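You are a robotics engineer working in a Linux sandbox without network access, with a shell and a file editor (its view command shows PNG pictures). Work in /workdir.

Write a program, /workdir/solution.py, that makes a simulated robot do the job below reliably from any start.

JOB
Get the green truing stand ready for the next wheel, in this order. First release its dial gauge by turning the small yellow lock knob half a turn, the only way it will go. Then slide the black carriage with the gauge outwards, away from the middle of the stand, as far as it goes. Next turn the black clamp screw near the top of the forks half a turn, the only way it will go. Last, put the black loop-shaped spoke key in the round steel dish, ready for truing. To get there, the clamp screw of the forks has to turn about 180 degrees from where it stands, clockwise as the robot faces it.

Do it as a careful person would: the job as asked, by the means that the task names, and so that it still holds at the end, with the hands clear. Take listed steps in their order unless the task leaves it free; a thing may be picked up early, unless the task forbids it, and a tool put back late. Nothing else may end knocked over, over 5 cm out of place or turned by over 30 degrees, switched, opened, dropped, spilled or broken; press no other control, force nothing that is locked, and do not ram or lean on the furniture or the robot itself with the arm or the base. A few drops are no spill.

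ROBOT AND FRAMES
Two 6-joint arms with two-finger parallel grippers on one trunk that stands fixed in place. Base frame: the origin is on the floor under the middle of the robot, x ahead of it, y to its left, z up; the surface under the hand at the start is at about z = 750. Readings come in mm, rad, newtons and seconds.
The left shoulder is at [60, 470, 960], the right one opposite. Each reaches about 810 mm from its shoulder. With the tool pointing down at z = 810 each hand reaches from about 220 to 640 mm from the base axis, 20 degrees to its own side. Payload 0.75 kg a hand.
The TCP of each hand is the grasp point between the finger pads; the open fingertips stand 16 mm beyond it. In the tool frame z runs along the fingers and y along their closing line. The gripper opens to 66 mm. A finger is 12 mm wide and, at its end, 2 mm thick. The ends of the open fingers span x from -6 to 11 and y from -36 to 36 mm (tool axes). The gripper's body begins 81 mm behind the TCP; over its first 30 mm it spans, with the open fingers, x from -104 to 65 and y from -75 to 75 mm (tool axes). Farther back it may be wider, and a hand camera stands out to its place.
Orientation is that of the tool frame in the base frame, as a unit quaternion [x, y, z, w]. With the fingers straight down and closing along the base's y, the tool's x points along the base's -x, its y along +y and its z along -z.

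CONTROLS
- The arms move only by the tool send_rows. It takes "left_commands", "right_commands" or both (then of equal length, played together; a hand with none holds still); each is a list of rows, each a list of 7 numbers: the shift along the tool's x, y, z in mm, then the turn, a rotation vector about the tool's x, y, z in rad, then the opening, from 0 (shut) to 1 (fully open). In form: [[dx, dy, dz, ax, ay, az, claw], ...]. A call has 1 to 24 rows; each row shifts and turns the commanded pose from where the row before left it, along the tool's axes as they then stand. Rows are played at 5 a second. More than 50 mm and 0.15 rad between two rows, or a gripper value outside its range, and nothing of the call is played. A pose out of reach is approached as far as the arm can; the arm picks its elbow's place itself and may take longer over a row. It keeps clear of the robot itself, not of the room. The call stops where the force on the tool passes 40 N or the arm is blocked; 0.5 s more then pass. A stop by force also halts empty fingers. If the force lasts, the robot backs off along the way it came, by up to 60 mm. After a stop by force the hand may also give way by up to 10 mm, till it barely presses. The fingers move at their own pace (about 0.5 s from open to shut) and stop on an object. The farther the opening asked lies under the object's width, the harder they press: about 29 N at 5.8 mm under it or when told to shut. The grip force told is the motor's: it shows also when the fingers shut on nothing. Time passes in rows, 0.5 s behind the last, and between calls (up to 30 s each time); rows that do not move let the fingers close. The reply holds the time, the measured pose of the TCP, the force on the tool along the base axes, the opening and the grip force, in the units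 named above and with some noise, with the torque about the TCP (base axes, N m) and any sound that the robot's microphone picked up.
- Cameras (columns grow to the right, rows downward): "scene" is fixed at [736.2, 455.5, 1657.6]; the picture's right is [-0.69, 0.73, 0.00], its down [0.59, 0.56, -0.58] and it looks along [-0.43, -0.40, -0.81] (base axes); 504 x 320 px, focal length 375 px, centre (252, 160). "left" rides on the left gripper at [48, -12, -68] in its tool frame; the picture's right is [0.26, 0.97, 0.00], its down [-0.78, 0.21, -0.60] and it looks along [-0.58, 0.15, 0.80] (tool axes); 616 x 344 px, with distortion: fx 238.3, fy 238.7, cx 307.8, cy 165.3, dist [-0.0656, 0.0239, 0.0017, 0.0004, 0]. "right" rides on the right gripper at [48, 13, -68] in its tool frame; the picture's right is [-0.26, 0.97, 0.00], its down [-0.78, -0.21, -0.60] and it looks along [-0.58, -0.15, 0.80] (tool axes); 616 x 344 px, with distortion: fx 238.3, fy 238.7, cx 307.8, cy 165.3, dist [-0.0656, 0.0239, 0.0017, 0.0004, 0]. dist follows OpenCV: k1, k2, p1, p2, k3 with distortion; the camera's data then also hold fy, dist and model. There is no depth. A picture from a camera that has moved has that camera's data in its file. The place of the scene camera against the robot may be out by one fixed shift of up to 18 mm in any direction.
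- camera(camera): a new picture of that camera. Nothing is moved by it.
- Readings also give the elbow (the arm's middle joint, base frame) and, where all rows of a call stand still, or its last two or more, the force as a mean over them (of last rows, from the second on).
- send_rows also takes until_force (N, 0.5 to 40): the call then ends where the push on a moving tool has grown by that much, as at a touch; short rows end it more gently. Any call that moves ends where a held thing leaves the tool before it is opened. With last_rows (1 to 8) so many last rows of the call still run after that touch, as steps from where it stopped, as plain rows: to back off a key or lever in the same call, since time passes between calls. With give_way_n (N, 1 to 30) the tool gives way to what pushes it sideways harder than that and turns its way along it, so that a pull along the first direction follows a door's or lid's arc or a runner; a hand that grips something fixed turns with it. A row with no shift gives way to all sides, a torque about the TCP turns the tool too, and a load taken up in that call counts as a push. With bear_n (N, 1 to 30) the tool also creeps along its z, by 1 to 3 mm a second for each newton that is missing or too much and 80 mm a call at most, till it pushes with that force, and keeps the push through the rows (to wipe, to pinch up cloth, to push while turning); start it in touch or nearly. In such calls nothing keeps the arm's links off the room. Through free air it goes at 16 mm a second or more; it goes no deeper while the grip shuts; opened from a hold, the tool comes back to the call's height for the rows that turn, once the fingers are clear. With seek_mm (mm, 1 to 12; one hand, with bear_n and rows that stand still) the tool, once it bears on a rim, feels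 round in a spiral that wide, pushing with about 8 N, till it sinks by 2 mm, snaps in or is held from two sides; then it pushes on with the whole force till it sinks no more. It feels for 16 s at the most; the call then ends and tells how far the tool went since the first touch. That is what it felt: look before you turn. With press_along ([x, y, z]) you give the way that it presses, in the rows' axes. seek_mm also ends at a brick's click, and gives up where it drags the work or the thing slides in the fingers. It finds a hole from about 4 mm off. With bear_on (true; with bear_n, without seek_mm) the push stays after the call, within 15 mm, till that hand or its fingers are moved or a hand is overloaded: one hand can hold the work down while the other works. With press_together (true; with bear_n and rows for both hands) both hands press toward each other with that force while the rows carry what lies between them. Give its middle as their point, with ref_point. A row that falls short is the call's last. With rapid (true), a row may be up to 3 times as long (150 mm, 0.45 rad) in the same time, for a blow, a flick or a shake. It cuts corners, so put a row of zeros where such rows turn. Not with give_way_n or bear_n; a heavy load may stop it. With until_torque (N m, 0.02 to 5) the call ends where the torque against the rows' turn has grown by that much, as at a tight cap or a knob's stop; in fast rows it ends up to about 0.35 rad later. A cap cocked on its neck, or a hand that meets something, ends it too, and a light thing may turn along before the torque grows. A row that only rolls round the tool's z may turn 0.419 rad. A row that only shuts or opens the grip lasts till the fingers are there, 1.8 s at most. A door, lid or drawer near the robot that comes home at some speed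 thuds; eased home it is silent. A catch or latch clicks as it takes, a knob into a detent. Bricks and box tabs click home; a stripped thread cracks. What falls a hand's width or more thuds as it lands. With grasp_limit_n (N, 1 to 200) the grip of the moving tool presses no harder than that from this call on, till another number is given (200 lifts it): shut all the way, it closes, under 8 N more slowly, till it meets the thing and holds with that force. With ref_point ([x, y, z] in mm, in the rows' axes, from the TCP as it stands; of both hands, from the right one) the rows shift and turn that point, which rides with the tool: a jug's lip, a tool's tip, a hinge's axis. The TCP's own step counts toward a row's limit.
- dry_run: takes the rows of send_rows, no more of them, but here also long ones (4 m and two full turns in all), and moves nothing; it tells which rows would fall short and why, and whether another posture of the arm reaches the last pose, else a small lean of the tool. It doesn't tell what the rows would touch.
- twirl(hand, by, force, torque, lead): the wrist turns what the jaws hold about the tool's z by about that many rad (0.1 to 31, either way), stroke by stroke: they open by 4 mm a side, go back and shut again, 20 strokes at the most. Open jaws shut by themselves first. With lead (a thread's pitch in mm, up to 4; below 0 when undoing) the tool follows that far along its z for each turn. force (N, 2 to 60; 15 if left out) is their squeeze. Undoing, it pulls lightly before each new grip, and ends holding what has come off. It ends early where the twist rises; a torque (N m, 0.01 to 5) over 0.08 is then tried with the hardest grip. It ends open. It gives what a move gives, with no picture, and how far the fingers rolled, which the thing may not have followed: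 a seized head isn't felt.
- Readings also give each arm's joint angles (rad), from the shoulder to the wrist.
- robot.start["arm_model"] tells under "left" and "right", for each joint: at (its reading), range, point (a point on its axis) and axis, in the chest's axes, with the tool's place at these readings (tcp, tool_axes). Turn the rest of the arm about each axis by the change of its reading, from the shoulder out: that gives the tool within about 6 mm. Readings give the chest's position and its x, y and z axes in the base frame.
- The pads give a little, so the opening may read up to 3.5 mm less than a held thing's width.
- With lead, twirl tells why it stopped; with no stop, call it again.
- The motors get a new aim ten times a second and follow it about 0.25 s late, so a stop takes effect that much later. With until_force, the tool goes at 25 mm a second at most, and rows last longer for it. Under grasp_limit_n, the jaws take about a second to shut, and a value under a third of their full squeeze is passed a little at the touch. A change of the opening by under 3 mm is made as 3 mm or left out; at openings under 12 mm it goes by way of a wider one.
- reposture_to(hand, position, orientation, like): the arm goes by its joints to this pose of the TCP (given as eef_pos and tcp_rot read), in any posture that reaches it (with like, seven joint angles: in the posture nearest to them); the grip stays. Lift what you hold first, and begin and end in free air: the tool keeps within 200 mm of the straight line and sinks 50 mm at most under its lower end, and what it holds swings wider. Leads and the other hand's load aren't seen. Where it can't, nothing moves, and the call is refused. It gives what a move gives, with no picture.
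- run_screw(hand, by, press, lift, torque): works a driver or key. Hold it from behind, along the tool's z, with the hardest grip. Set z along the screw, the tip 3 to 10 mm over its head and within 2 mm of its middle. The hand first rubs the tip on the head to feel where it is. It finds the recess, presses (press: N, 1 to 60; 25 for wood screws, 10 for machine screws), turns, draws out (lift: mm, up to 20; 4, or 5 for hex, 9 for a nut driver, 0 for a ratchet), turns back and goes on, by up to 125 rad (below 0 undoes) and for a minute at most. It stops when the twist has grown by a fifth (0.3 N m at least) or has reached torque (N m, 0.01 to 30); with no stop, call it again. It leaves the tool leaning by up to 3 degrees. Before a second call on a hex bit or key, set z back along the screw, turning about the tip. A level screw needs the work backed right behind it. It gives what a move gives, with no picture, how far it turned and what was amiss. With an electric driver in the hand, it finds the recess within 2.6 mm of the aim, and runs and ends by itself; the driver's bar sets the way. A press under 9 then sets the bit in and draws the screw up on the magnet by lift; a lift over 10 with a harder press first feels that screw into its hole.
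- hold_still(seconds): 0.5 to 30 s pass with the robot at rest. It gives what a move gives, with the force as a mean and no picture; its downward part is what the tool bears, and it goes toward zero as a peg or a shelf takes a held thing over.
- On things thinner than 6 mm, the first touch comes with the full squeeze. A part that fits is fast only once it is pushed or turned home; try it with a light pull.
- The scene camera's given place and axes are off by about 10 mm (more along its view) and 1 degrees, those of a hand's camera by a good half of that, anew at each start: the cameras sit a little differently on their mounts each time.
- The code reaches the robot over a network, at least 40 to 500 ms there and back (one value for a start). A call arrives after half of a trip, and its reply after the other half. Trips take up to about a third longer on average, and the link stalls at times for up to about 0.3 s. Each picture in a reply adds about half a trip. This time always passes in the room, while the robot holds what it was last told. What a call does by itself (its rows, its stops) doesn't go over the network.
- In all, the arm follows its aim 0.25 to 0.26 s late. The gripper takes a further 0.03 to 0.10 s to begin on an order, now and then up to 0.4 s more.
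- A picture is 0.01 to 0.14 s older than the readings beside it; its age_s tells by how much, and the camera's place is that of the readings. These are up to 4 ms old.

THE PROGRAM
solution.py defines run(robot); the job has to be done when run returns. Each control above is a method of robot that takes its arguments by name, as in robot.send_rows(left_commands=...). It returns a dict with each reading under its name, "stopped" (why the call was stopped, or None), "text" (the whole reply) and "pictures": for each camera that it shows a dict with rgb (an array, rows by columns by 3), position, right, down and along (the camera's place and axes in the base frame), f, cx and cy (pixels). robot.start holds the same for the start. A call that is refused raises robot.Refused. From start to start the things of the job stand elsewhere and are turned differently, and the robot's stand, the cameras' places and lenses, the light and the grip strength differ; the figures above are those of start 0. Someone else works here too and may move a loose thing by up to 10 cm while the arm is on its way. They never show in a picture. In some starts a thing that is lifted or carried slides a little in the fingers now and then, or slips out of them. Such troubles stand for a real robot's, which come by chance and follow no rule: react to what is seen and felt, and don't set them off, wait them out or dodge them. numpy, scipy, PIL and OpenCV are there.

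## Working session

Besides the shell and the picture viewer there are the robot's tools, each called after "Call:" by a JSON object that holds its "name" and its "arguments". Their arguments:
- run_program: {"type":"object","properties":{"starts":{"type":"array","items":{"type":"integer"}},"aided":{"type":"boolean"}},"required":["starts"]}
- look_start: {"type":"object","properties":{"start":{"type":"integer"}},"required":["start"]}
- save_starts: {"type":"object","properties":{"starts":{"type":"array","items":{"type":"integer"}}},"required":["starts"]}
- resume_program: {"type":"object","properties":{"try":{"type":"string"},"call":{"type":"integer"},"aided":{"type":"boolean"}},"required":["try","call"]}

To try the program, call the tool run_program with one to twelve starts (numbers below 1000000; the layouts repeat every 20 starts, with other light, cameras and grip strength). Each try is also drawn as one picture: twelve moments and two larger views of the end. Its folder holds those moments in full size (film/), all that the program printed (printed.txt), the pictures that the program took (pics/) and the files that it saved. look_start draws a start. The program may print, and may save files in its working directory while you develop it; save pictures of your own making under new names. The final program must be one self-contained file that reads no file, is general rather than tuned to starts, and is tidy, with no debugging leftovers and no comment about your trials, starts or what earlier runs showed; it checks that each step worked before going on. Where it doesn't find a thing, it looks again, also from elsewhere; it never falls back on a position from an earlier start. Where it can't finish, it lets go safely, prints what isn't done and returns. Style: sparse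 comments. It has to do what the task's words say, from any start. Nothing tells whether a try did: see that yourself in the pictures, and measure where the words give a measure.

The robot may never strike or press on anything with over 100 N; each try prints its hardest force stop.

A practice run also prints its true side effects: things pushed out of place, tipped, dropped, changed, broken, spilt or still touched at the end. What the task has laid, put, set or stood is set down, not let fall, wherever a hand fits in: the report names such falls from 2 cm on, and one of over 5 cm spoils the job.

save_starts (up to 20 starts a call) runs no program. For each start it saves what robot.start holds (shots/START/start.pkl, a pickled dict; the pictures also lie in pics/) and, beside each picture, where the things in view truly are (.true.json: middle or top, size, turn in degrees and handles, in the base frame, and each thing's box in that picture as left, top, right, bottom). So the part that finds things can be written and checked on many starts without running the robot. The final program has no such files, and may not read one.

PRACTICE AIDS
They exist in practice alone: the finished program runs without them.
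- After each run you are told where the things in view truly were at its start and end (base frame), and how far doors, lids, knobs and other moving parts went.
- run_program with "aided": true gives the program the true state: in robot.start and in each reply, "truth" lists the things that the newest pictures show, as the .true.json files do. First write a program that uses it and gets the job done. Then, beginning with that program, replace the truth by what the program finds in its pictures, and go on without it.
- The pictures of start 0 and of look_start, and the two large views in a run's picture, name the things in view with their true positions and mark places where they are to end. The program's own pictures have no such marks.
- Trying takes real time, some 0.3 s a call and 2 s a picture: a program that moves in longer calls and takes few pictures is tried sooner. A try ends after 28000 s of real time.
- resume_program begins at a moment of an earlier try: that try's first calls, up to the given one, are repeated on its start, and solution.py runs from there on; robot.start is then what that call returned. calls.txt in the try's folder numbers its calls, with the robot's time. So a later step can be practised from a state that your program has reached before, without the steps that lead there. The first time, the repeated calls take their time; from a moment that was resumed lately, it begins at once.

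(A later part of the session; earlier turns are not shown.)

Call:
{"name": "run_program", "arguments": {"starts": [1000,1001,1002,1003,1004,1005,1006,1007,1008,1009]}}

```text
start 1000: the program ran to its end; ended at 383 s after 250 calls; force stops 0; side effects: none; picture: runs/025_start1000/film.png
truly, at the start (base frame, mm): lock knob of the gauge middle [431.0, 58.0, 781.0], turned to 180.0 degrees (shut 0.0, open 180.0); gauge carriage middle [431.0, 23.0, 837.0], slid to 0.0 (shut 0.0, open 40.0); clamp screw of the forks middle [395.0, -100.0, 940.0], turned to 0.0 degrees (shut 0.0, open 1080.0); spoke key middle [313.0, 150.0, 754.0], turned -46.0 degrees; steel parts dish middle [519.0, 311.0, 771.0], turned -156.0 degrees; moving fork middle [437.0, -100.0, 954.0], slid to 0.0 (shut 0.0, open 7.0); gauge plunger middle [483.0, 21.0, 863.0], slid to -0.0 (shut 0.0, open 8.0); truing stand middle [500.0, -65.0, 879.0], turned 180.0 degrees
truly, at the end (base frame, mm): lock knob of the gauge middle [391.0, 58.0, 781.0], turned to 0.0 degrees (shut 0.0, open 180.0); gauge carriage middle [391.0, 23.0, 837.0], slid to 40.0 (shut 0.0, open 40.0); clamp screw of the forks middle [395.0, -100.0, 940.0], turned to 179.3 degrees (shut 0.0, open 1080.0); spoke key middle [515.0, 314.0, 768.0], turned -21.0 degrees; steel parts dish middle [519.0, 311.0, 771.0], turned -156.0 degrees; moving fork middle [438.0, -100.0, 954.0], slid to 1.2 (shut 0.0, open 7.0); gauge plunger middle [443.0, 21.0, 863.0], slid to -0.0 (shut 0.0, open 8.0); truing stand middle [500.0, -65.0, 879.0], turned 180.0 degrees; spoke 2 anticlockwise of the valve hole middle [627.0, -517.0, 862.0], turned to -0.0 degrees (shut 0.0, open 25.0); spoke 4 anticlockwise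 of the valve hole middle [628.0, -533.0, 867.0], turned to -0.0 degrees (shut 0.0, open 25.0)
truly, parts that move: lock knob of the gauge turns from 0 (shut) to 180 (open) degrees: 180 at the start, -0 to 180 on the way, 0 at the end; gauge carriage slides from 0 (shut) to 40 (open) mm: 0 at the start, 0 to 40 on the way, 40 at the end; clamp screw of the forks turns from 0 (shut) to 1080 (open) degrees: 0 at the start, 0 to 179.3 on the way, 179.3 at the end; moving fork slides from 0 (shut) to 7 (open) mm: 0 at the start, 0 to 1.2 on the way, 1.2 at the end; gauge plunger slides from 0 (shut) to 8 (open) mm: -0 at the start, -0 to -0 on the way, -0 at the end; gauge needle turns from -5 (shut) to 600 (open) degrees: -0 at the start, -0 to -0 on the way, -0 at the end; spoke 4 anticlockwise of the valve hole turns from 0 (shut) to 25 (open) degrees: -0 at the start, -0 to -0 on the way, -0 at the end; spoke 2 anticlockwise of the valve hole turns from 0 (shut) to 25 (open) degrees: -0 at the start, -0 to -0 on the way, -0 at the end

start 1001: the program ran to its end; ended at 474 s after 288 calls; force stops 0; side effects: none; picture: runs/025_start1001/film.png
truly, at the start (base frame, mm): lock knob of the gauge middle [431.0, 58.0, 781.0], turned to 180.0 degrees (shut 0.0, open 180.0); gauge carriage middle [431.0, 23.0, 837.0], slid to 0.0 (shut 0.0, open 40.0); clamp screw of the forks middle [395.0, -100.0, 940.0], turned to 0.0 degrees (shut 0.0, open 1080.0); spoke key middle [432.0, 293.0, 754.0], turned -67.0 degrees; steel parts dish middle [570.0, 343.0, 771.0], turned 166.0 degrees; moving fork middle [437.0, -100.0, 954.0], slid to 0.0 (shut 0.0, open 7.0); gauge needle middle [431.0, 32.0, 867.0], turned to -0.0 degrees (shut -5.0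, open 600.0); gauge plunger middle [483.0, 21.0, 863.0], slid to -0.0 (shut 0.0, open 8.0); truing stand middle [500.0, -65.0, 879.0], turned 180.0 degrees
truly, at the end (base frame, mm): lock knob of the gauge middle [391.0, 58.0, 781.0], turned to 0.0 degrees (shut 0.0, open 180.0); gauge carriage middle [391.0, 23.0, 837.0], slid to 40.0 (shut 0.0, open 40.0); clamp screw of the forks middle [395.0, -100.0, 940.0], turned to 183.5 degrees (shut 0.0, open 1080.0); spoke key middle [568.0, 343.0, 768.0], turned -42.0 degrees; steel parts dish middle [570.0, 343.0, 771.0], turned 166.0 degrees; moving fork middle [438.0, -100.0, 954.0], slid to 1.2 (shut 0.0, open 7.0); gauge plunger middle [443.0, 21.0, 863.0], slid to -0.0 (shut 0.0, open 8.0); truing stand middle [500.0, -65.0, 879.0], turned 180.0 degrees; spoke 2 anticlockwise of the valve hole middle [627.0, -517.0, 862.0], turned to -0.0 degrees (shut 0.0, open 25.0); spoke 4 anticlockwise of the valve hole middle [628.0, -533.0, 867.0], turned to -0.0 degrees (shut 0.0, open 25.0); spoke 28 anticlockwise of the valve hole middle [653.0, -461.0, 846.0], turned to -0.0 degrees (shut 0.0, open 25.0)
truly, parts that move: lock knob of the gauge turns from 0 (shut) to 180 (open) degrees: 180 at the start, -0 to 180 on the way, 0 at the end; gauge carriage slides from 0 (shut) to 40 (open) mm: 0 at the start, 0 to 40 on the way, 40 at the end; clamp screw of the forks turns from 0 (shut) to 1080 (open) degrees: 0 at the start, 0 to 183.5 on the way, 183.5 at the end; moving fork slides from 0 (shut) to 7 (open) mm: 0 at the start, 0 to 1.2 on the way, 1.2 at the end; gauge needle turns from -5 (shut) to 600 (open) degrees: -0 at the start, -0 to -0 on the way, -0 at the end; gauge plunger slides from 0 (shut) to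 8 (open) mm: -0 at the start, -0 to -0 on the way, -0 at the end; spoke 4 anticlockwise of the valve hole turns from 0 (shut) to 25 (open) degrees: -0 at the start, -0 to -0 on the way, -0 at the end; spoke 2 anticlockwise of the valve hole turns from 0 (shut) to 25 (open) degrees: -0 at the start, -0 to -0 on the way, -0 at the end

start 1002: the program ran to its end; ended at 466 s after 274 calls; force stops 0; side effects: none; picture: runs/025_start1002/film.png
truly, at the start (base frame, mm): lock knob of the gauge middle [431.0, 58.0, 781.0], turned to 180.0 degrees (shut 0.0, open 180.0); gauge carriage middle [431.0, 23.0, 837.0], slid to 0.0 (shut 0.0, open 40.0); clamp screw of the forks middle [395.0, -100.0, 940.0], turned to 0.0 degrees (shut 0.0, open 1080.0); spoke key middle [262.0, 229.0, 754.0], turned 26.0 degrees; steel parts dish middle [562.0, 280.0, 771.0], turned -26.0 degrees; moving fork middle [437.0, -100.0, 954.0], slid to 0.0 (shut 0.0, open 7.0); gauge needle middle [431.0, 32.0, 867.0], turned to -0.0 degrees (shut -5.0, open 600.0); gauge plunger middle [483.0, 21.0, 863.0], slid to -0.0 (shut 0.0, open 8.0); truing stand middle [500.0, -65.0, 879.0], turned 180.0 degrees
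truly, at the end (base frame, mm): lock knob of the gauge middle [391.0, 58.0, 781.0], turned to 0.0 degrees (shut 0.0, open 180.0); gauge carriage middle [391.0, 23.0, 837.0], slid to 40.0 (shut 0.0, open 40.0); clamp screw of the forks middle [395.0, -100.0, 940.0], turned to 183.3 degrees (shut 0.0, open 1080.0); spoke key middle [556.0, 283.0, 768.0], turned 6.0 degrees; steel parts dish middle [562.0, 280.0, 771.0], turned -26.0 degrees; moving fork middle [438.0, -100.0, 954.0], slid to 1.2 (shut 0.0, open 7.0); gauge plunger middle [443.0, 21.0, 863.0], slid to -0.0 (shut 0.0, open 8.0); truing stand middle [500.0, -65.0, 879.0], turned 180.0 degrees; spoke 2 anticlockwise of the valve hole middle [627.0, -517.0, 862.0], turned to -0.0 degrees (shut 0.0, open 25.0); spoke 4 anticlockwise of the valve hole middle [628.0, -533.0, 867.0], turned to -0.0 degrees (shut 0.0, open 25.0); spoke 28 anticlockwise of the valve hole middle [653.0, -461.0, 846.0], turned to -0.0 degrees (shut 0.0, open 25.0); spoke 1 anticlockwise of the valve hole middle [633.0, -481.0, 825.0], turned to -0.0 degrees (shut 0.0, open 25.0)
truly, parts that move: lock knob of the gauge turns from 0 (shut) to 180 (open) degrees: 180 at the start, -0 to 180 on the way, 0 at the end; gauge carriage slides from 0 (shut) to 40 (open) mm: 0 at the start, 0 to 40 on the way, 40 at the end; clamp screw of the forks turns from 0 (shut) to 1080 (open) degrees: 0 at the start, 0 to 183.3 on the way, 183.3 at the end; moving fork slides from 0 (shut) to 7 (open) mm: 0 at the start, 0 to 1.2 on the way, 1.2 at the end; gauge needle turns from -5 (shut) to 600 (open) degrees: -0 at the start, -0 to -0 on the way, -0 at the end; gauge plunger slides from 0 (shut) to 8 (open) mm: -0 at the start, -0 to -0 on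 the way, -0 at the end; spoke 2 anticlockwise of the valve hole turns from 0 (shut) to 25 (open) degrees: -0 at the start, -0 to -0 on the way, -0 at the end; spoke 4 anticlockwise of the valve hole turns from 0 (shut) to 25 (open) degrees: -0 at the start, -0 to -0 on the way, -0 at the end

start 1003: the program ran to its end; ended at 470 s after 257 calls; force stops 0; side effects: none; picture: runs/025_start1003/film.png
truly, at the start (base frame, mm): lock knob of the gauge middle [431.0, 58.0, 781.0], turned to 180.0 degrees (shut 0.0, open 180.0); gauge carriage middle [431.0, 23.0, 837.0], slid to 0.0 (shut 0.0, open 40.0); clamp screw of the forks middle [395.0, -100.0, 940.0], turned to 0.0 degrees (shut 0.0, open 1080.0); spoke key middle [328.0, 281.0, 754.0], turned 39.0 degrees; steel parts dish middle [475.0, 224.0, 771.0], turned -67.0 degrees; moving fork middle [437.0, -100.0, 954.0], slid to 0.0 (shut 0.0, open 7.0); gauge needle middle [431.0, 32.0, 867.0], turned to -0.0 degrees (shut -5.0, open 600.0); gauge plunger middle [483.0, 21.0, 863.0], slid to -0.0 (shut 0.0, open 8.0); truing stand middle [500.0, -65.0, 879.0], turned 180.0 degrees
truly, at the end (base frame, mm): lock knob of the gauge middle [391.0, 58.0, 781.0], turned to 0.1 degrees (shut 0.0, open 180.0); gauge carriage middle [391.0, 23.0, 837.0], slid to 40.0 (shut 0.0, open 40.0); clamp screw of the forks middle [395.0, -100.0, 940.0], turned to 179.5 degrees (shut 0.0, open 1080.0); spoke key middle [471.0, 226.0, 768.0], turned 2.0 degrees; steel parts dish middle [475.0, 224.0, 771.0], turned -67.0 degrees; moving fork middle [438.0, -100.0, 954.0], slid to 1.2 (shut 0.0, open 7.0); truing stand middle [500.0, -65.0, 879.0], turned 180.0 degrees; spoke 2 anticlockwise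 of the valve hole middle [627.0, -517.0, 862.0], turned to -0.0 degrees (shut 0.0, open 25.0); spoke 4 anticlockwise of the valve hole middle [628.0, -533.0, 867.0], turned to -0.0 degrees (shut 0.0, open 25.0); spoke 28 anticlockwise of the valve hole middle [653.0, -461.0, 846.0], turned to -0.0 degrees (shut 0.0, open 25.0); spoke 1 anticlockwise of the valve hole middle [633.0, -481.0, 825.0], turned to -0.0 degrees (shut 0.0, open 25.0)
truly, parts that move: lock knob of the gauge turns from 0 (shut) to 180 (open) degrees: 180 at the start, -0 to 180 on the way, 0.1 at the end; gauge carriage slides from 0 (shut) to 40 (open) mm: 0 at the start, 0 to 40 on the way, 40 at the end; clamp screw of the forks turns from 0 (shut) to 1080 (open) degrees: 0 at the start, 0 to 179.5 on the way, 179.5 at the end; moving fork slides from 0 (shut) to 7 (open) mm: 0 at the start, 0 to 1.2 on the way, 1.2 at the end; gauge needle turns from -5 (shut) to 600 (open) degrees: -0 at the start, -0 to -0 on the way, -0 at the end; gauge plunger slides from 0 (shut) to 8 (open) mm: -0 at the start, -0 to -0 on the way, -0 at the end; spoke 1 anticlockwise of the valve hole turns from 0 (shut) to 25 (open) degrees: -0 at the start, -0 to -0 on the way, -0 at the end; spoke 4 anticlockwise of the valve hole turns from 0 (shut) to 25 (open) degrees: -0 at the start, -0 to -0 on the way, -0 at the end

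start 1004: the program ran to its end; ended at 416 s after 274 calls; force stops 0; side effects: none; picture: runs/025_start1004/film.png
truly, at the start (base frame, mm): lock knob of the gauge middle [431.0, 8.0, 781.0], turned to 180.0 degrees (shut 0.0, open 180.0); gauge carriage middle [431.0, -27.0, 837.0], slid to 0.0 (shut 0.0, open 40.0); clamp screw of the forks middle [395.0, -150.0, 940.0], turned to 0.0 degrees (shut 0.0, open 1080.0); spoke key middle [463.0, 119.0, 754.0], turned -80.0 degrees; steel parts dish middle [531.0, 264.0, 771.0], turned 60.0 degrees; moving fork middle [437.0, -150.0, 954.0], slid to 0.0 (shut 0.0, open 7.0); gauge plunger middle [483.0, -29.0, 863.0], slid to -0.0 (shut 0.0, open 8.0); truing stand middle [500.0, -115.0, 879.0], turned -180.0 degrees
truly, at the end (base frame, mm): lock knob of the gauge middle [391.0, 8.0, 781.0], turned to 0.0 degrees (shut 0.0, open 180.0); gauge carriage middle [391.0, -27.0, 837.0], slid to 40.0 (shut 0.0, open 40.0); clamp screw of the forks middle [395.0, -150.0, 940.0], turned to 179.3 degrees (shut 0.0, open 1080.0); spoke key middle [529.0, 267.0, 768.0], turned -51.0 degrees; steel parts dish middle [532.0, 264.0, 771.0], turned 60.0 degrees; moving fork middle [438.0, -150.0, 954.0], slid to 1.2 (shut 0.0, open 7.0); gauge plunger middle [443.0, -28.0, 863.0], slid to -0.0 (shut 0.0, open 8.0); truing stand middle [500.0, -115.0, 879.0], turned 180.0 degrees
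truly, parts that move: lock knob of the gauge turns from 0 (shut) to 180 (open) degrees: 180 at the start, -0 to 180 on the way, 0 at the end; gauge carriage slides from 0 (shut) to 40 (open) mm: 0 at the start, 0 to 40 on the way, 40 at the end; clamp screw of the forks turns from 0 (shut) to 1080 (open) degrees: 0 at the start, 0 to 179.3 on the way, 179.3 at the end; moving fork slides from 0 (shut) to 7 (open) mm: 0 at the start, 0 to 1.2 on the way, 1.2 at the end; gauge plunger slides from 0 (shut) to 8 (open) mm: -0 at the start, -0 to -0 on the way, -0 at the end; gauge needle turns from -5 (shut) to 600 (open) degrees: -0 at the start, -0 to -0 on the way, -0 at the end

start 1005: the program ran to its end; ended at 392 s after 252 calls; force stops 0; side effects: none; picture: runs/025_start1005/film.png
truly, at the start (base frame, mm): lock knob of the gauge middle [431.0, -42.0, 781.0], turned to 180.0 degrees (shut 0.0, open 180.0); gauge carriage middle [431.0, -77.0, 837.0], slid to 0.0 (shut 0.0, open 40.0); clamp screw of the forks middle [395.0, -200.0, 940.0], turned to 0.0 degrees (shut 0.0, open 1080.0); spoke key middle [238.0, 87.0, 754.0], turned -142.0 degrees; steel parts dish middle [476.0, 256.0, 771.0], turned 126.0 degrees; moving fork middle [437.0, -200.0, 954.0], slid to 0.0 (shut 0.0, open 7.0); gauge plunger middle [483.0, -79.0, 863.0], slid to -0.0 (shut 0.0, open 8.0); truing stand middle [500.0, -165.0, 879.0], turned -180.0 degrees
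truly, at the end (base frame, mm): lock knob of the gauge middle [391.0, -42.0, 781.0], turned to 4.6 degrees (shut 0.0, open 180.0); gauge carriage middle [391.0, -77.0, 837.0], slid to 40.0 (shut 0.0, open 40.0); clamp screw of the forks middle [395.0, -200.0, 940.0], turned to 180.0 degrees (shut 0.0, open 1080.0); spoke key middle [478.0, 258.0, 768.0], turned -149.0 degrees; steel parts dish middle [476.0, 256.0, 771.0], turned 126.0 degrees; moving fork middle [438.0, -200.0, 954.0], slid to 1.2 (shut 0.0, open 7.0); truing stand middle [500.0, -165.0, 879.0], turned -180.0 degrees
truly, parts that move: lock knob of the gauge turns from 0 (shut) to 180 (open) degrees: 180 at the start, 4.6 to 180 on the way, 4.6 at the end; gauge carriage slides from 0 (shut) to 40 (open) mm: 0 at the start, 0 to 40 on the way, 40 at the end; clamp screw of the forks turns from 0 (shut) to 1080 (open) degrees: 0 at the start, 0 to 180 on the way, 180 at the end; moving fork slides from 0 (shut) to 7 (open) mm: 0 at the start, 0 to 1.2 on the way, 1.2 at the end; gauge plunger slides from 0 (shut) to 8 (open) mm: -0 at the start, -0 to -0 on the way, -0 at the end; gauge needle turns from -5 (shut) to 600 (open) degrees: -0 at the start, -0 to -0 on the way, -0 at the end

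start 1006: the program ran to its end; ended at 452 s after 237 calls; force stops 0; side effects: none; picture: runs/025_start1006/film.png
truly, at the start (base frame, mm): lock knob of the gauge middle [381.0, 58.0, 781.0], turned to 180.0 degrees (shut 0.0, open 180.0); gauge carriage middle [381.0, 23.0, 837.0], slid to 0.0 (shut 0.0, open 40.0); clamp screw of the forks middle [345.0, -100.0, 940.0], turned to 0.0 degrees (shut 0.0, open 1080.0); spoke key middle [289.0, 266.0, 754.0], turned -51.0 degrees; steel parts dish middle [464.0, 238.0, 771.0], turned 115.0 degrees; moving fork middle [387.0, -100.0, 954.0], slid to 0.0 (shut 0.0, open 7.0); gauge plunger middle [433.0, 21.0, 863.0], slid to -0.0 (shut 0.0, open 8.0); truing stand middle [450.0, -65.0, 879.0], turned -180.0 degrees
truly, at the end (base frame, mm): lock knob of the gauge middle [341.0, 58.0, 781.0], turned to 0.0 degrees (shut 0.0, open 180.0); gauge carriage middle [342.0, 23.0, 837.0], slid to 39.8 (shut 0.0, open 40.0); clamp screw of the forks middle [345.0, -100.0, 940.0], turned to 181.1 degrees (shut 0.0, open 1080.0); spoke key middle [463.0, 236.0, 768.0], turned -27.0 degrees; steel parts dish middle [464.0, 238.0, 771.0], turned 115.0 degrees; moving fork middle [388.0, -100.0, 954.0], slid to 1.2 (shut 0.0, open 7.0); truing stand middle [450.0, -65.0, 879.0], turned 180.0 degrees; spoke 2 anticlockwise of the valve hole middle [577.0, -517.0, 862.0], turned to -0.0 degrees (shut 0.0, open 25.0); spoke 28 anticlockwise of the valve hole middle [603.0, -460.0, 846.0], turned to -0.0 degrees (shut 0.0, open 25.0); spoke 4 anticlockwise of the valve hole middle [578.0, -532.0, 867.0], turned to -0.0 degrees (shut 0.0, open 25.0); spoke 27 anticlockwise of the valve hole middle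 [593.0, -468.0, 822.0], turned to -0.0 degrees (shut 0.0, open 25.0); spoke 26 anticlockwise of the valve hole middle [614.0, -452.0, 838.0], turned to -0.0 degrees (shut 0.0, open 25.0); spoke 3 anticlockwise of the valve hole middle [571.0, -542.0, 842.0], turned to -0.0 degrees (shut 0.0, open 25.0); spoke 5 anticlockwise of the valve hole middle [574.0, -558.0, 842.0], turned to 0.0 degrees (shut 0.0, open 25.0)
truly, parts that move: lock knob of the gauge turns from 0 (shut) to 180 (open) degrees: 180 at the start, -0 to 180 on the way, 0 at the end; gauge carriage slides from 0 (shut) to 40 (open) mm: 0 at the start, 0 to 40 on the way, 39.8 at the end; clamp screw of the forks turns from 0 (shut) to 1080 (open) degrees: 0 at the start, 0 to 181.1 on the way, 181.1 at the end; moving fork slides from 0 (shut) to 7 (open) mm: 0 at the start, 0 to 1.2 on the way, 1.2 at the end; gauge plunger slides from 0 (shut) to 8 (open) mm: -0 at the start, -0 to -0 on the way, -0 at the end; spoke 2 anticlockwise of the valve hole turns from 0 (shut) to 25 (open) degrees: -0 at the start, -0 to -0 on the way, -0 at the end; spoke 28 anticlockwise of the valve hole turns from 0 (shut) to 25 (open) degrees: -0 at the start, -0 to -0 on the way, -0 at the end; spoke 4 anticlockwise of the valve hole turns from 0 (shut) to 25 (open) degrees: -0 at the start, -0 to -0 on the way, -0 at the end

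start 1007: the program ran to its end; ended at 453 s after 272 calls; force stops 0; side effects: none; picture: runs/025_start1007/film.png
truly, at the start (base frame, mm): lock knob of the gauge middle [431.0, 58.0, 781.0], turned to 180.0 degrees (shut 0.0, open 180.0); gauge carriage middle [431.0, 23.0, 837.0], slid to 0.0 (shut 0.0, open 40.0); clamp screw of the forks middle [395.0, -100.0, 940.0], turned to 0.0 degrees (shut 0.0, open 1080.0); spoke key middle [307.0, 60.0, 754.0], turned -140.0 degrees; steel parts dish middle [555.0, 324.0, 771.0], turned -165.0 degrees; moving fork middle [437.0, -100.0, 954.0], slid to 0.0 (shut 0.0, open 7.0); gauge plunger middle [483.0, 21.0, 863.0], slid to -0.0 (shut 0.0, open 8.0); truing stand middle [500.0, -65.0, 879.0], turned -180.0 degrees
truly, at the end (base frame, mm): lock knob of the gauge middle [391.0, 58.0, 781.0], turned to 0.0 degrees (shut 0.0, open 180.0); gauge carriage middle [391.0, 23.0, 837.0], slid to 40.0 (shut 0.0, open 40.0); clamp screw of the forks middle [395.0, -100.0, 940.0], turned to 177.9 degrees (shut 0.0, open 1080.0); spoke key middle [549.0, 325.0, 768.0], turned -48.0 degrees; steel parts dish middle [554.0, 323.0, 771.0], turned -164.0 degrees; moving fork middle [438.0, -100.0, 954.0], slid to 1.2 (shut 0.0, open 7.0); gauge plunger middle [443.0, 22.0, 863.0], slid to -0.0 (shut 0.0, open 8.0); truing stand middle [500.0, -65.0, 879.0], turned 180.0 degrees; spoke 2 anticlockwise of the valve hole middle [627.0, -517.0, 862.0], turned to -0.0 degrees (shut 0.0, open 25.0); spoke 4 anticlockwise of the valve hole middle [628.0, -532.0, 867.0], turned to -0.0 degrees (shut 0.0, open 25.0); spoke 28 anticlockwise of the valve hole middle [653.0, -460.0, 846.0], turned to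 -0.0 degrees (shut 0.0, open 25.0)
truly, parts that move: lock knob of the gauge turns from 0 (shut) to 180 (open) degrees: 180 at the start, -0 to 180 on the way, 0 at the end; gauge carriage slides from 0 (shut) to 40 (open) mm: 0 at the start, 0 to 40 on the way, 40 at the end; clamp screw of the forks turns from 0 (shut) to 1080 (open) degrees: 0 at the start, 0 to 177.9 on the way, 177.9 at the end; moving fork slides from 0 (shut) to 7 (open) mm: 0 at the start, 0 to 1.2 on the way, 1.2 at the end; gauge plunger slides from 0 (shut) to 8 (open) mm: -0 at the start, -0 to -0 on the way, -0 at the end; gauge needle turns from -5 (shut) to 600 (open) degrees: -0 at the start, -0 to -0 on the way, -0 at the end; spoke 4 anticlockwise of the valve hole turns from 0 (shut) to 25 (open) degrees: -0 at the start, -0 to -0 on the way, -0 at the end; spoke 28 anticlockwise of the valve hole turns from 0 (shut) to 25 (open) degrees: -0 at the start, -0 to -0 on the way, -0 at the end

start 1008: the program ran to its end; ended at 493 s after 248 calls; force stops 0; side effects: none; picture: runs/025_start1008/film.png
truly, at the start (base frame, mm): lock knob of the gauge middle [431.0, 58.0, 781.0], turned to 180.0 degrees (shut 0.0, open 180.0); gauge carriage middle [431.0, 23.0, 837.0], slid to 0.0 (shut 0.0, open 40.0); clamp screw of the forks middle [395.0, -100.0, 940.0], turned to 0.0 degrees (shut 0.0, open 1080.0); spoke key middle [303.0, 152.0, 754.0], turned -70.0 degrees; steel parts dish middle [546.0, 216.0, 771.0], turned -144.0 degrees; moving fork middle [437.0, -100.0, 954.0], slid to 0.0 (shut 0.0, open 7.0); gauge needle middle [431.0, 32.0, 867.0], turned to -0.0 degrees (shut -5.0, open 600.0); gauge plunger middle [483.0, 21.0, 863.0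], slid to -0.0 (shut 0.0, open 8.0); truing stand middle [500.0, -65.0, 879.0], turned 180.0 degrees
truly, at the end (base frame, mm): lock knob of the gauge middle [391.0, 58.0, 781.0], turned to 0.0 degrees (shut 0.0, open 180.0); gauge carriage middle [391.0, 23.0, 837.0], slid to 40.0 (shut 0.0, open 40.0); clamp screw of the forks middle [395.0, -100.0, 940.0], turned to 180.1 degrees (shut 0.0, open 1080.0); spoke key middle [511.0, 300.0, 768.0], turned -52.0 degrees; steel parts dish middle [516.0, 298.0, 771.0], turned -148.0 degrees; moving fork middle [438.0, -100.0, 954.0], slid to 1.2 (shut 0.0, open 7.0); gauge plunger middle [443.0, 21.0, 863.0], slid to -0.0 (shut 0.0, open 8.0); truing stand middle [500.0, -65.0, 879.0], turned 180.0 degrees; spoke 2 anticlockwise of the valve hole middle [627.0, -517.0, 862.0], turned to -0.0 degrees (shut 0.0, open 25.0)
truly, parts that move: lock knob of the gauge turns from 0 (shut) to 180 (open) degrees: 180 at the start, -0 to 180 on the way, 0 at the end; gauge carriage slides from 0 (shut) to 40 (open) mm: 0 at the start, 0 to 40 on the way, 40 at the end; clamp screw of the forks turns from 0 (shut) to 1080 (open) degrees: 0 at the start, 0 to 180.1 on the way, 180.1 at the end; moving fork slides from 0 (shut) to 7 (open) mm: 0 at the start, 0 to 1.2 on the way, 1.2 at the end; gauge needle turns from -5 (shut) to 600 (open) degrees: -0 at the start, -0 to -0 on the way, -0 at the end; gauge plunger slides from 0 (shut) to 8 (open) mm: -0 at the start, -0 to -0 on the way, -0 at the end; spoke 2 anticlockwise of the valve hole turns from 0 (shut) to 25 (open) degrees: -0 at the start, -0 to -0 on the way, -0 at the end; spoke 4 anticlockwise of the valve hole turns from 0 (shut) to 25 (open) degrees: -0 at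 the start, -0 to -0 on the way, -0 at the end

start 1009: the program ran to its end; ended at 405 s after 266 calls; force stops 0; side effects: none; picture: runs/025_start1009/film.png
truly, at the start (base frame, mm): lock knob of the gauge middle [431.0, 8.0, 781.0], turned to 180.0 degrees (shut 0.0, open 180.0); gauge carriage middle [431.0, -27.0, 837.0], slid to 0.0 (shut 0.0, open 40.0); clamp screw of the forks middle [395.0, -150.0, 940.0], turned to 0.0 degrees (shut 0.0, open 1080.0); spoke key middle [235.0, 120.0, 754.0], turned 28.0 degrees; steel parts dish middle [480.0, 295.0, 771.0], turned 107.0 degrees; moving fork middle [437.0, -150.0, 954.0], slid to 0.0 (shut 0.0, open 7.0); gauge plunger middle [483.0, -29.0, 863.0], slid to -0.0 (shut 0.0, open 8.0); truing stand middle [500.0, -115.0, 879.0], turned 180.0 degrees
truly, at the end (base frame, mm): lock knob of the gauge middle [391.0, 8.0, 781.0], turned to 0.0 degrees (shut 0.0, open 180.0); gauge carriage middle [391.0, -27.0, 837.0], slid to 40.0 (shut 0.0, open 40.0); clamp screw of the forks middle [395.0, -150.0, 940.0], turned to 178.3 degrees (shut 0.0, open 1080.0); spoke key middle [478.0, 296.0, 768.0], turned -18.0 degrees; steel parts dish middle [480.0, 295.0, 771.0], turned 107.0 degrees; moving fork middle [438.0, -150.0, 954.0], slid to 1.2 (shut 0.0, open 7.0); truing stand middle [500.0, -115.0, 879.0], turned 180.0 degrees
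truly, parts that move: lock knob of the gauge turns from 0 (shut) to 180 (open) degrees: 180 at the start, -0 to 180 on the way, 0 at the end; gauge carriage slides from 0 (shut) to 40 (open) mm: 0 at the start, 0 to 40 on the way, 40 at the end; clamp screw of the forks turns from 0 (shut) to 1080 (open) degrees: 0 at the start, 0 to 178.3 on the way, 178.3 at the end; moving fork slides from 0 (shut) to 7 (open) mm: 0 at the start, 0 to 1.2 on the way, 1.2 at the end; gauge plunger slides from 0 (shut) to 8 (open) mm: -0 at the start, -0 to -0 on the way, -0 at the end; gauge needle turns from -5 (shut) to 600 (open) degrees: -0 at the start, -0 to -0 on the way, -0 at the end
```

View /workdir/runs/025_start1005/film.png

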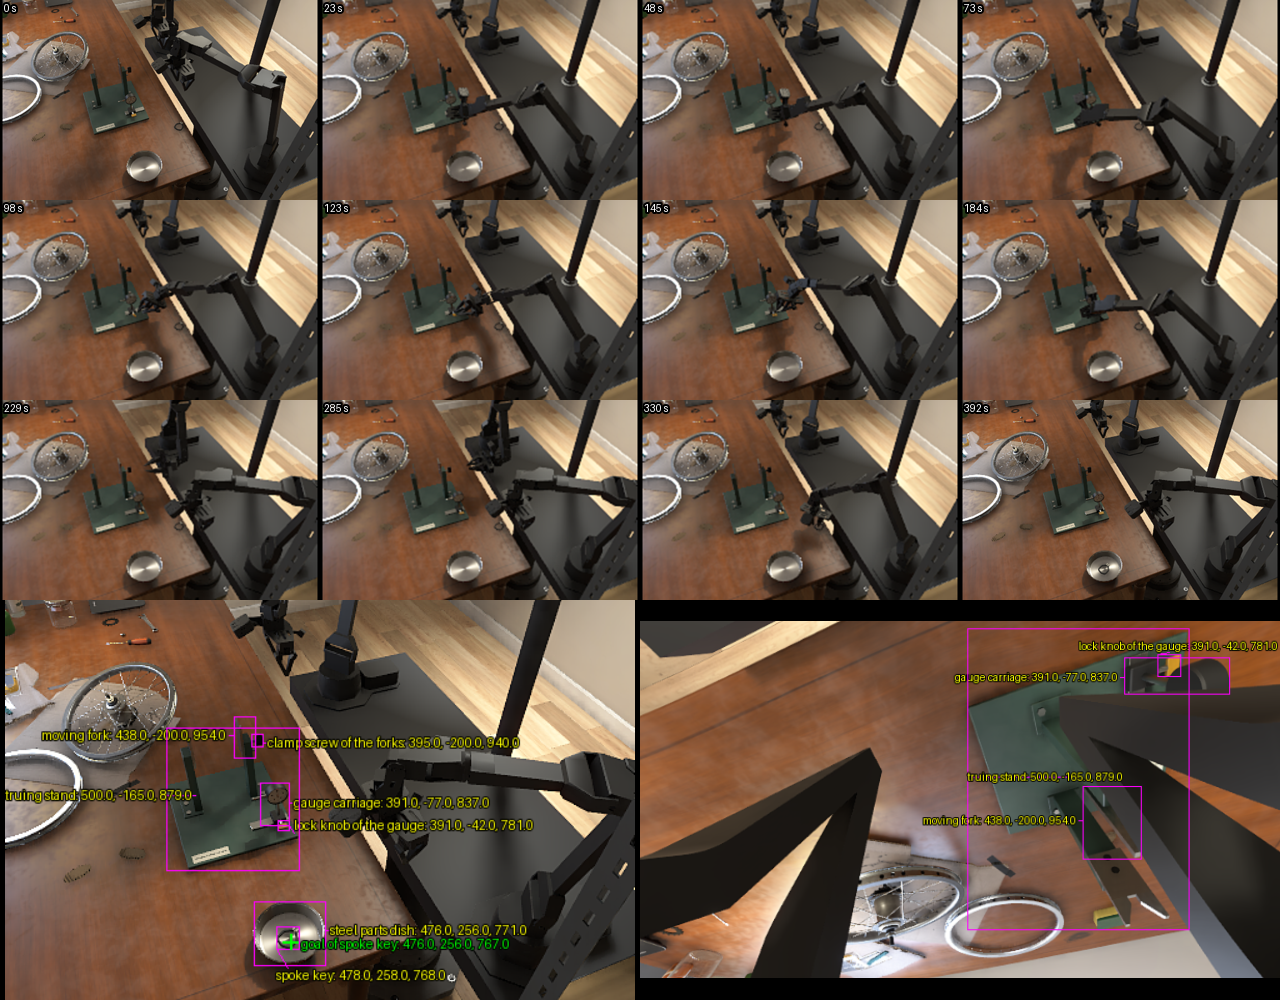

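View /workdir/runs/025_start1008/film.png

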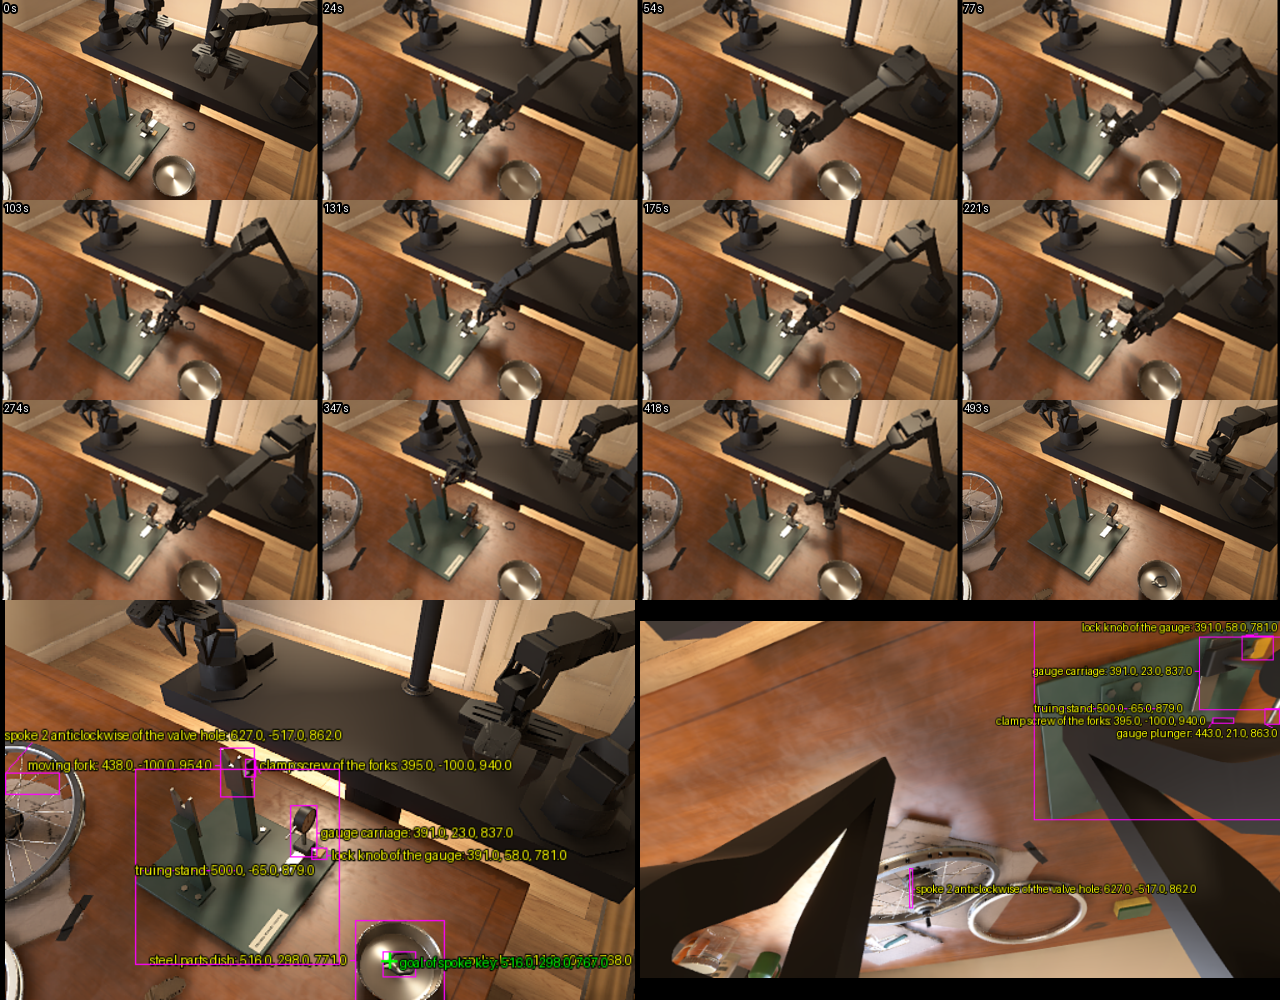

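```bash
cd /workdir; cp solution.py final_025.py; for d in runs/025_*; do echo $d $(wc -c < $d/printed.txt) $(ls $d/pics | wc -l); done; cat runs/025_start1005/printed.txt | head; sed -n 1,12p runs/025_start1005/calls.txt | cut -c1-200
```

```text
runs/025_start1000 0 80
runs/025_start1001 0 98
runs/025_start1002 0 88
runs/025_start1003 0 88
runs/025_start1004 0 88
runs/025_start1005 0 80
runs/025_start1006 0 80
runs/025_start1007 0 88
runs/025_start1008 0 82
runs/025_start1009 0 88
1 5.1 s send_rows
2 5.9 s reposture_to
3 10.9 s send_rows
4 11.1 s camera
5 14.2 s send_rows
6 14.3 s camera
7 16.7 s send_rows
8 18.6 s send_rows
9 18.7 s camera
10 20.9 s send_rows
11 21.0 s camera
12 23.1 s send_rows
```

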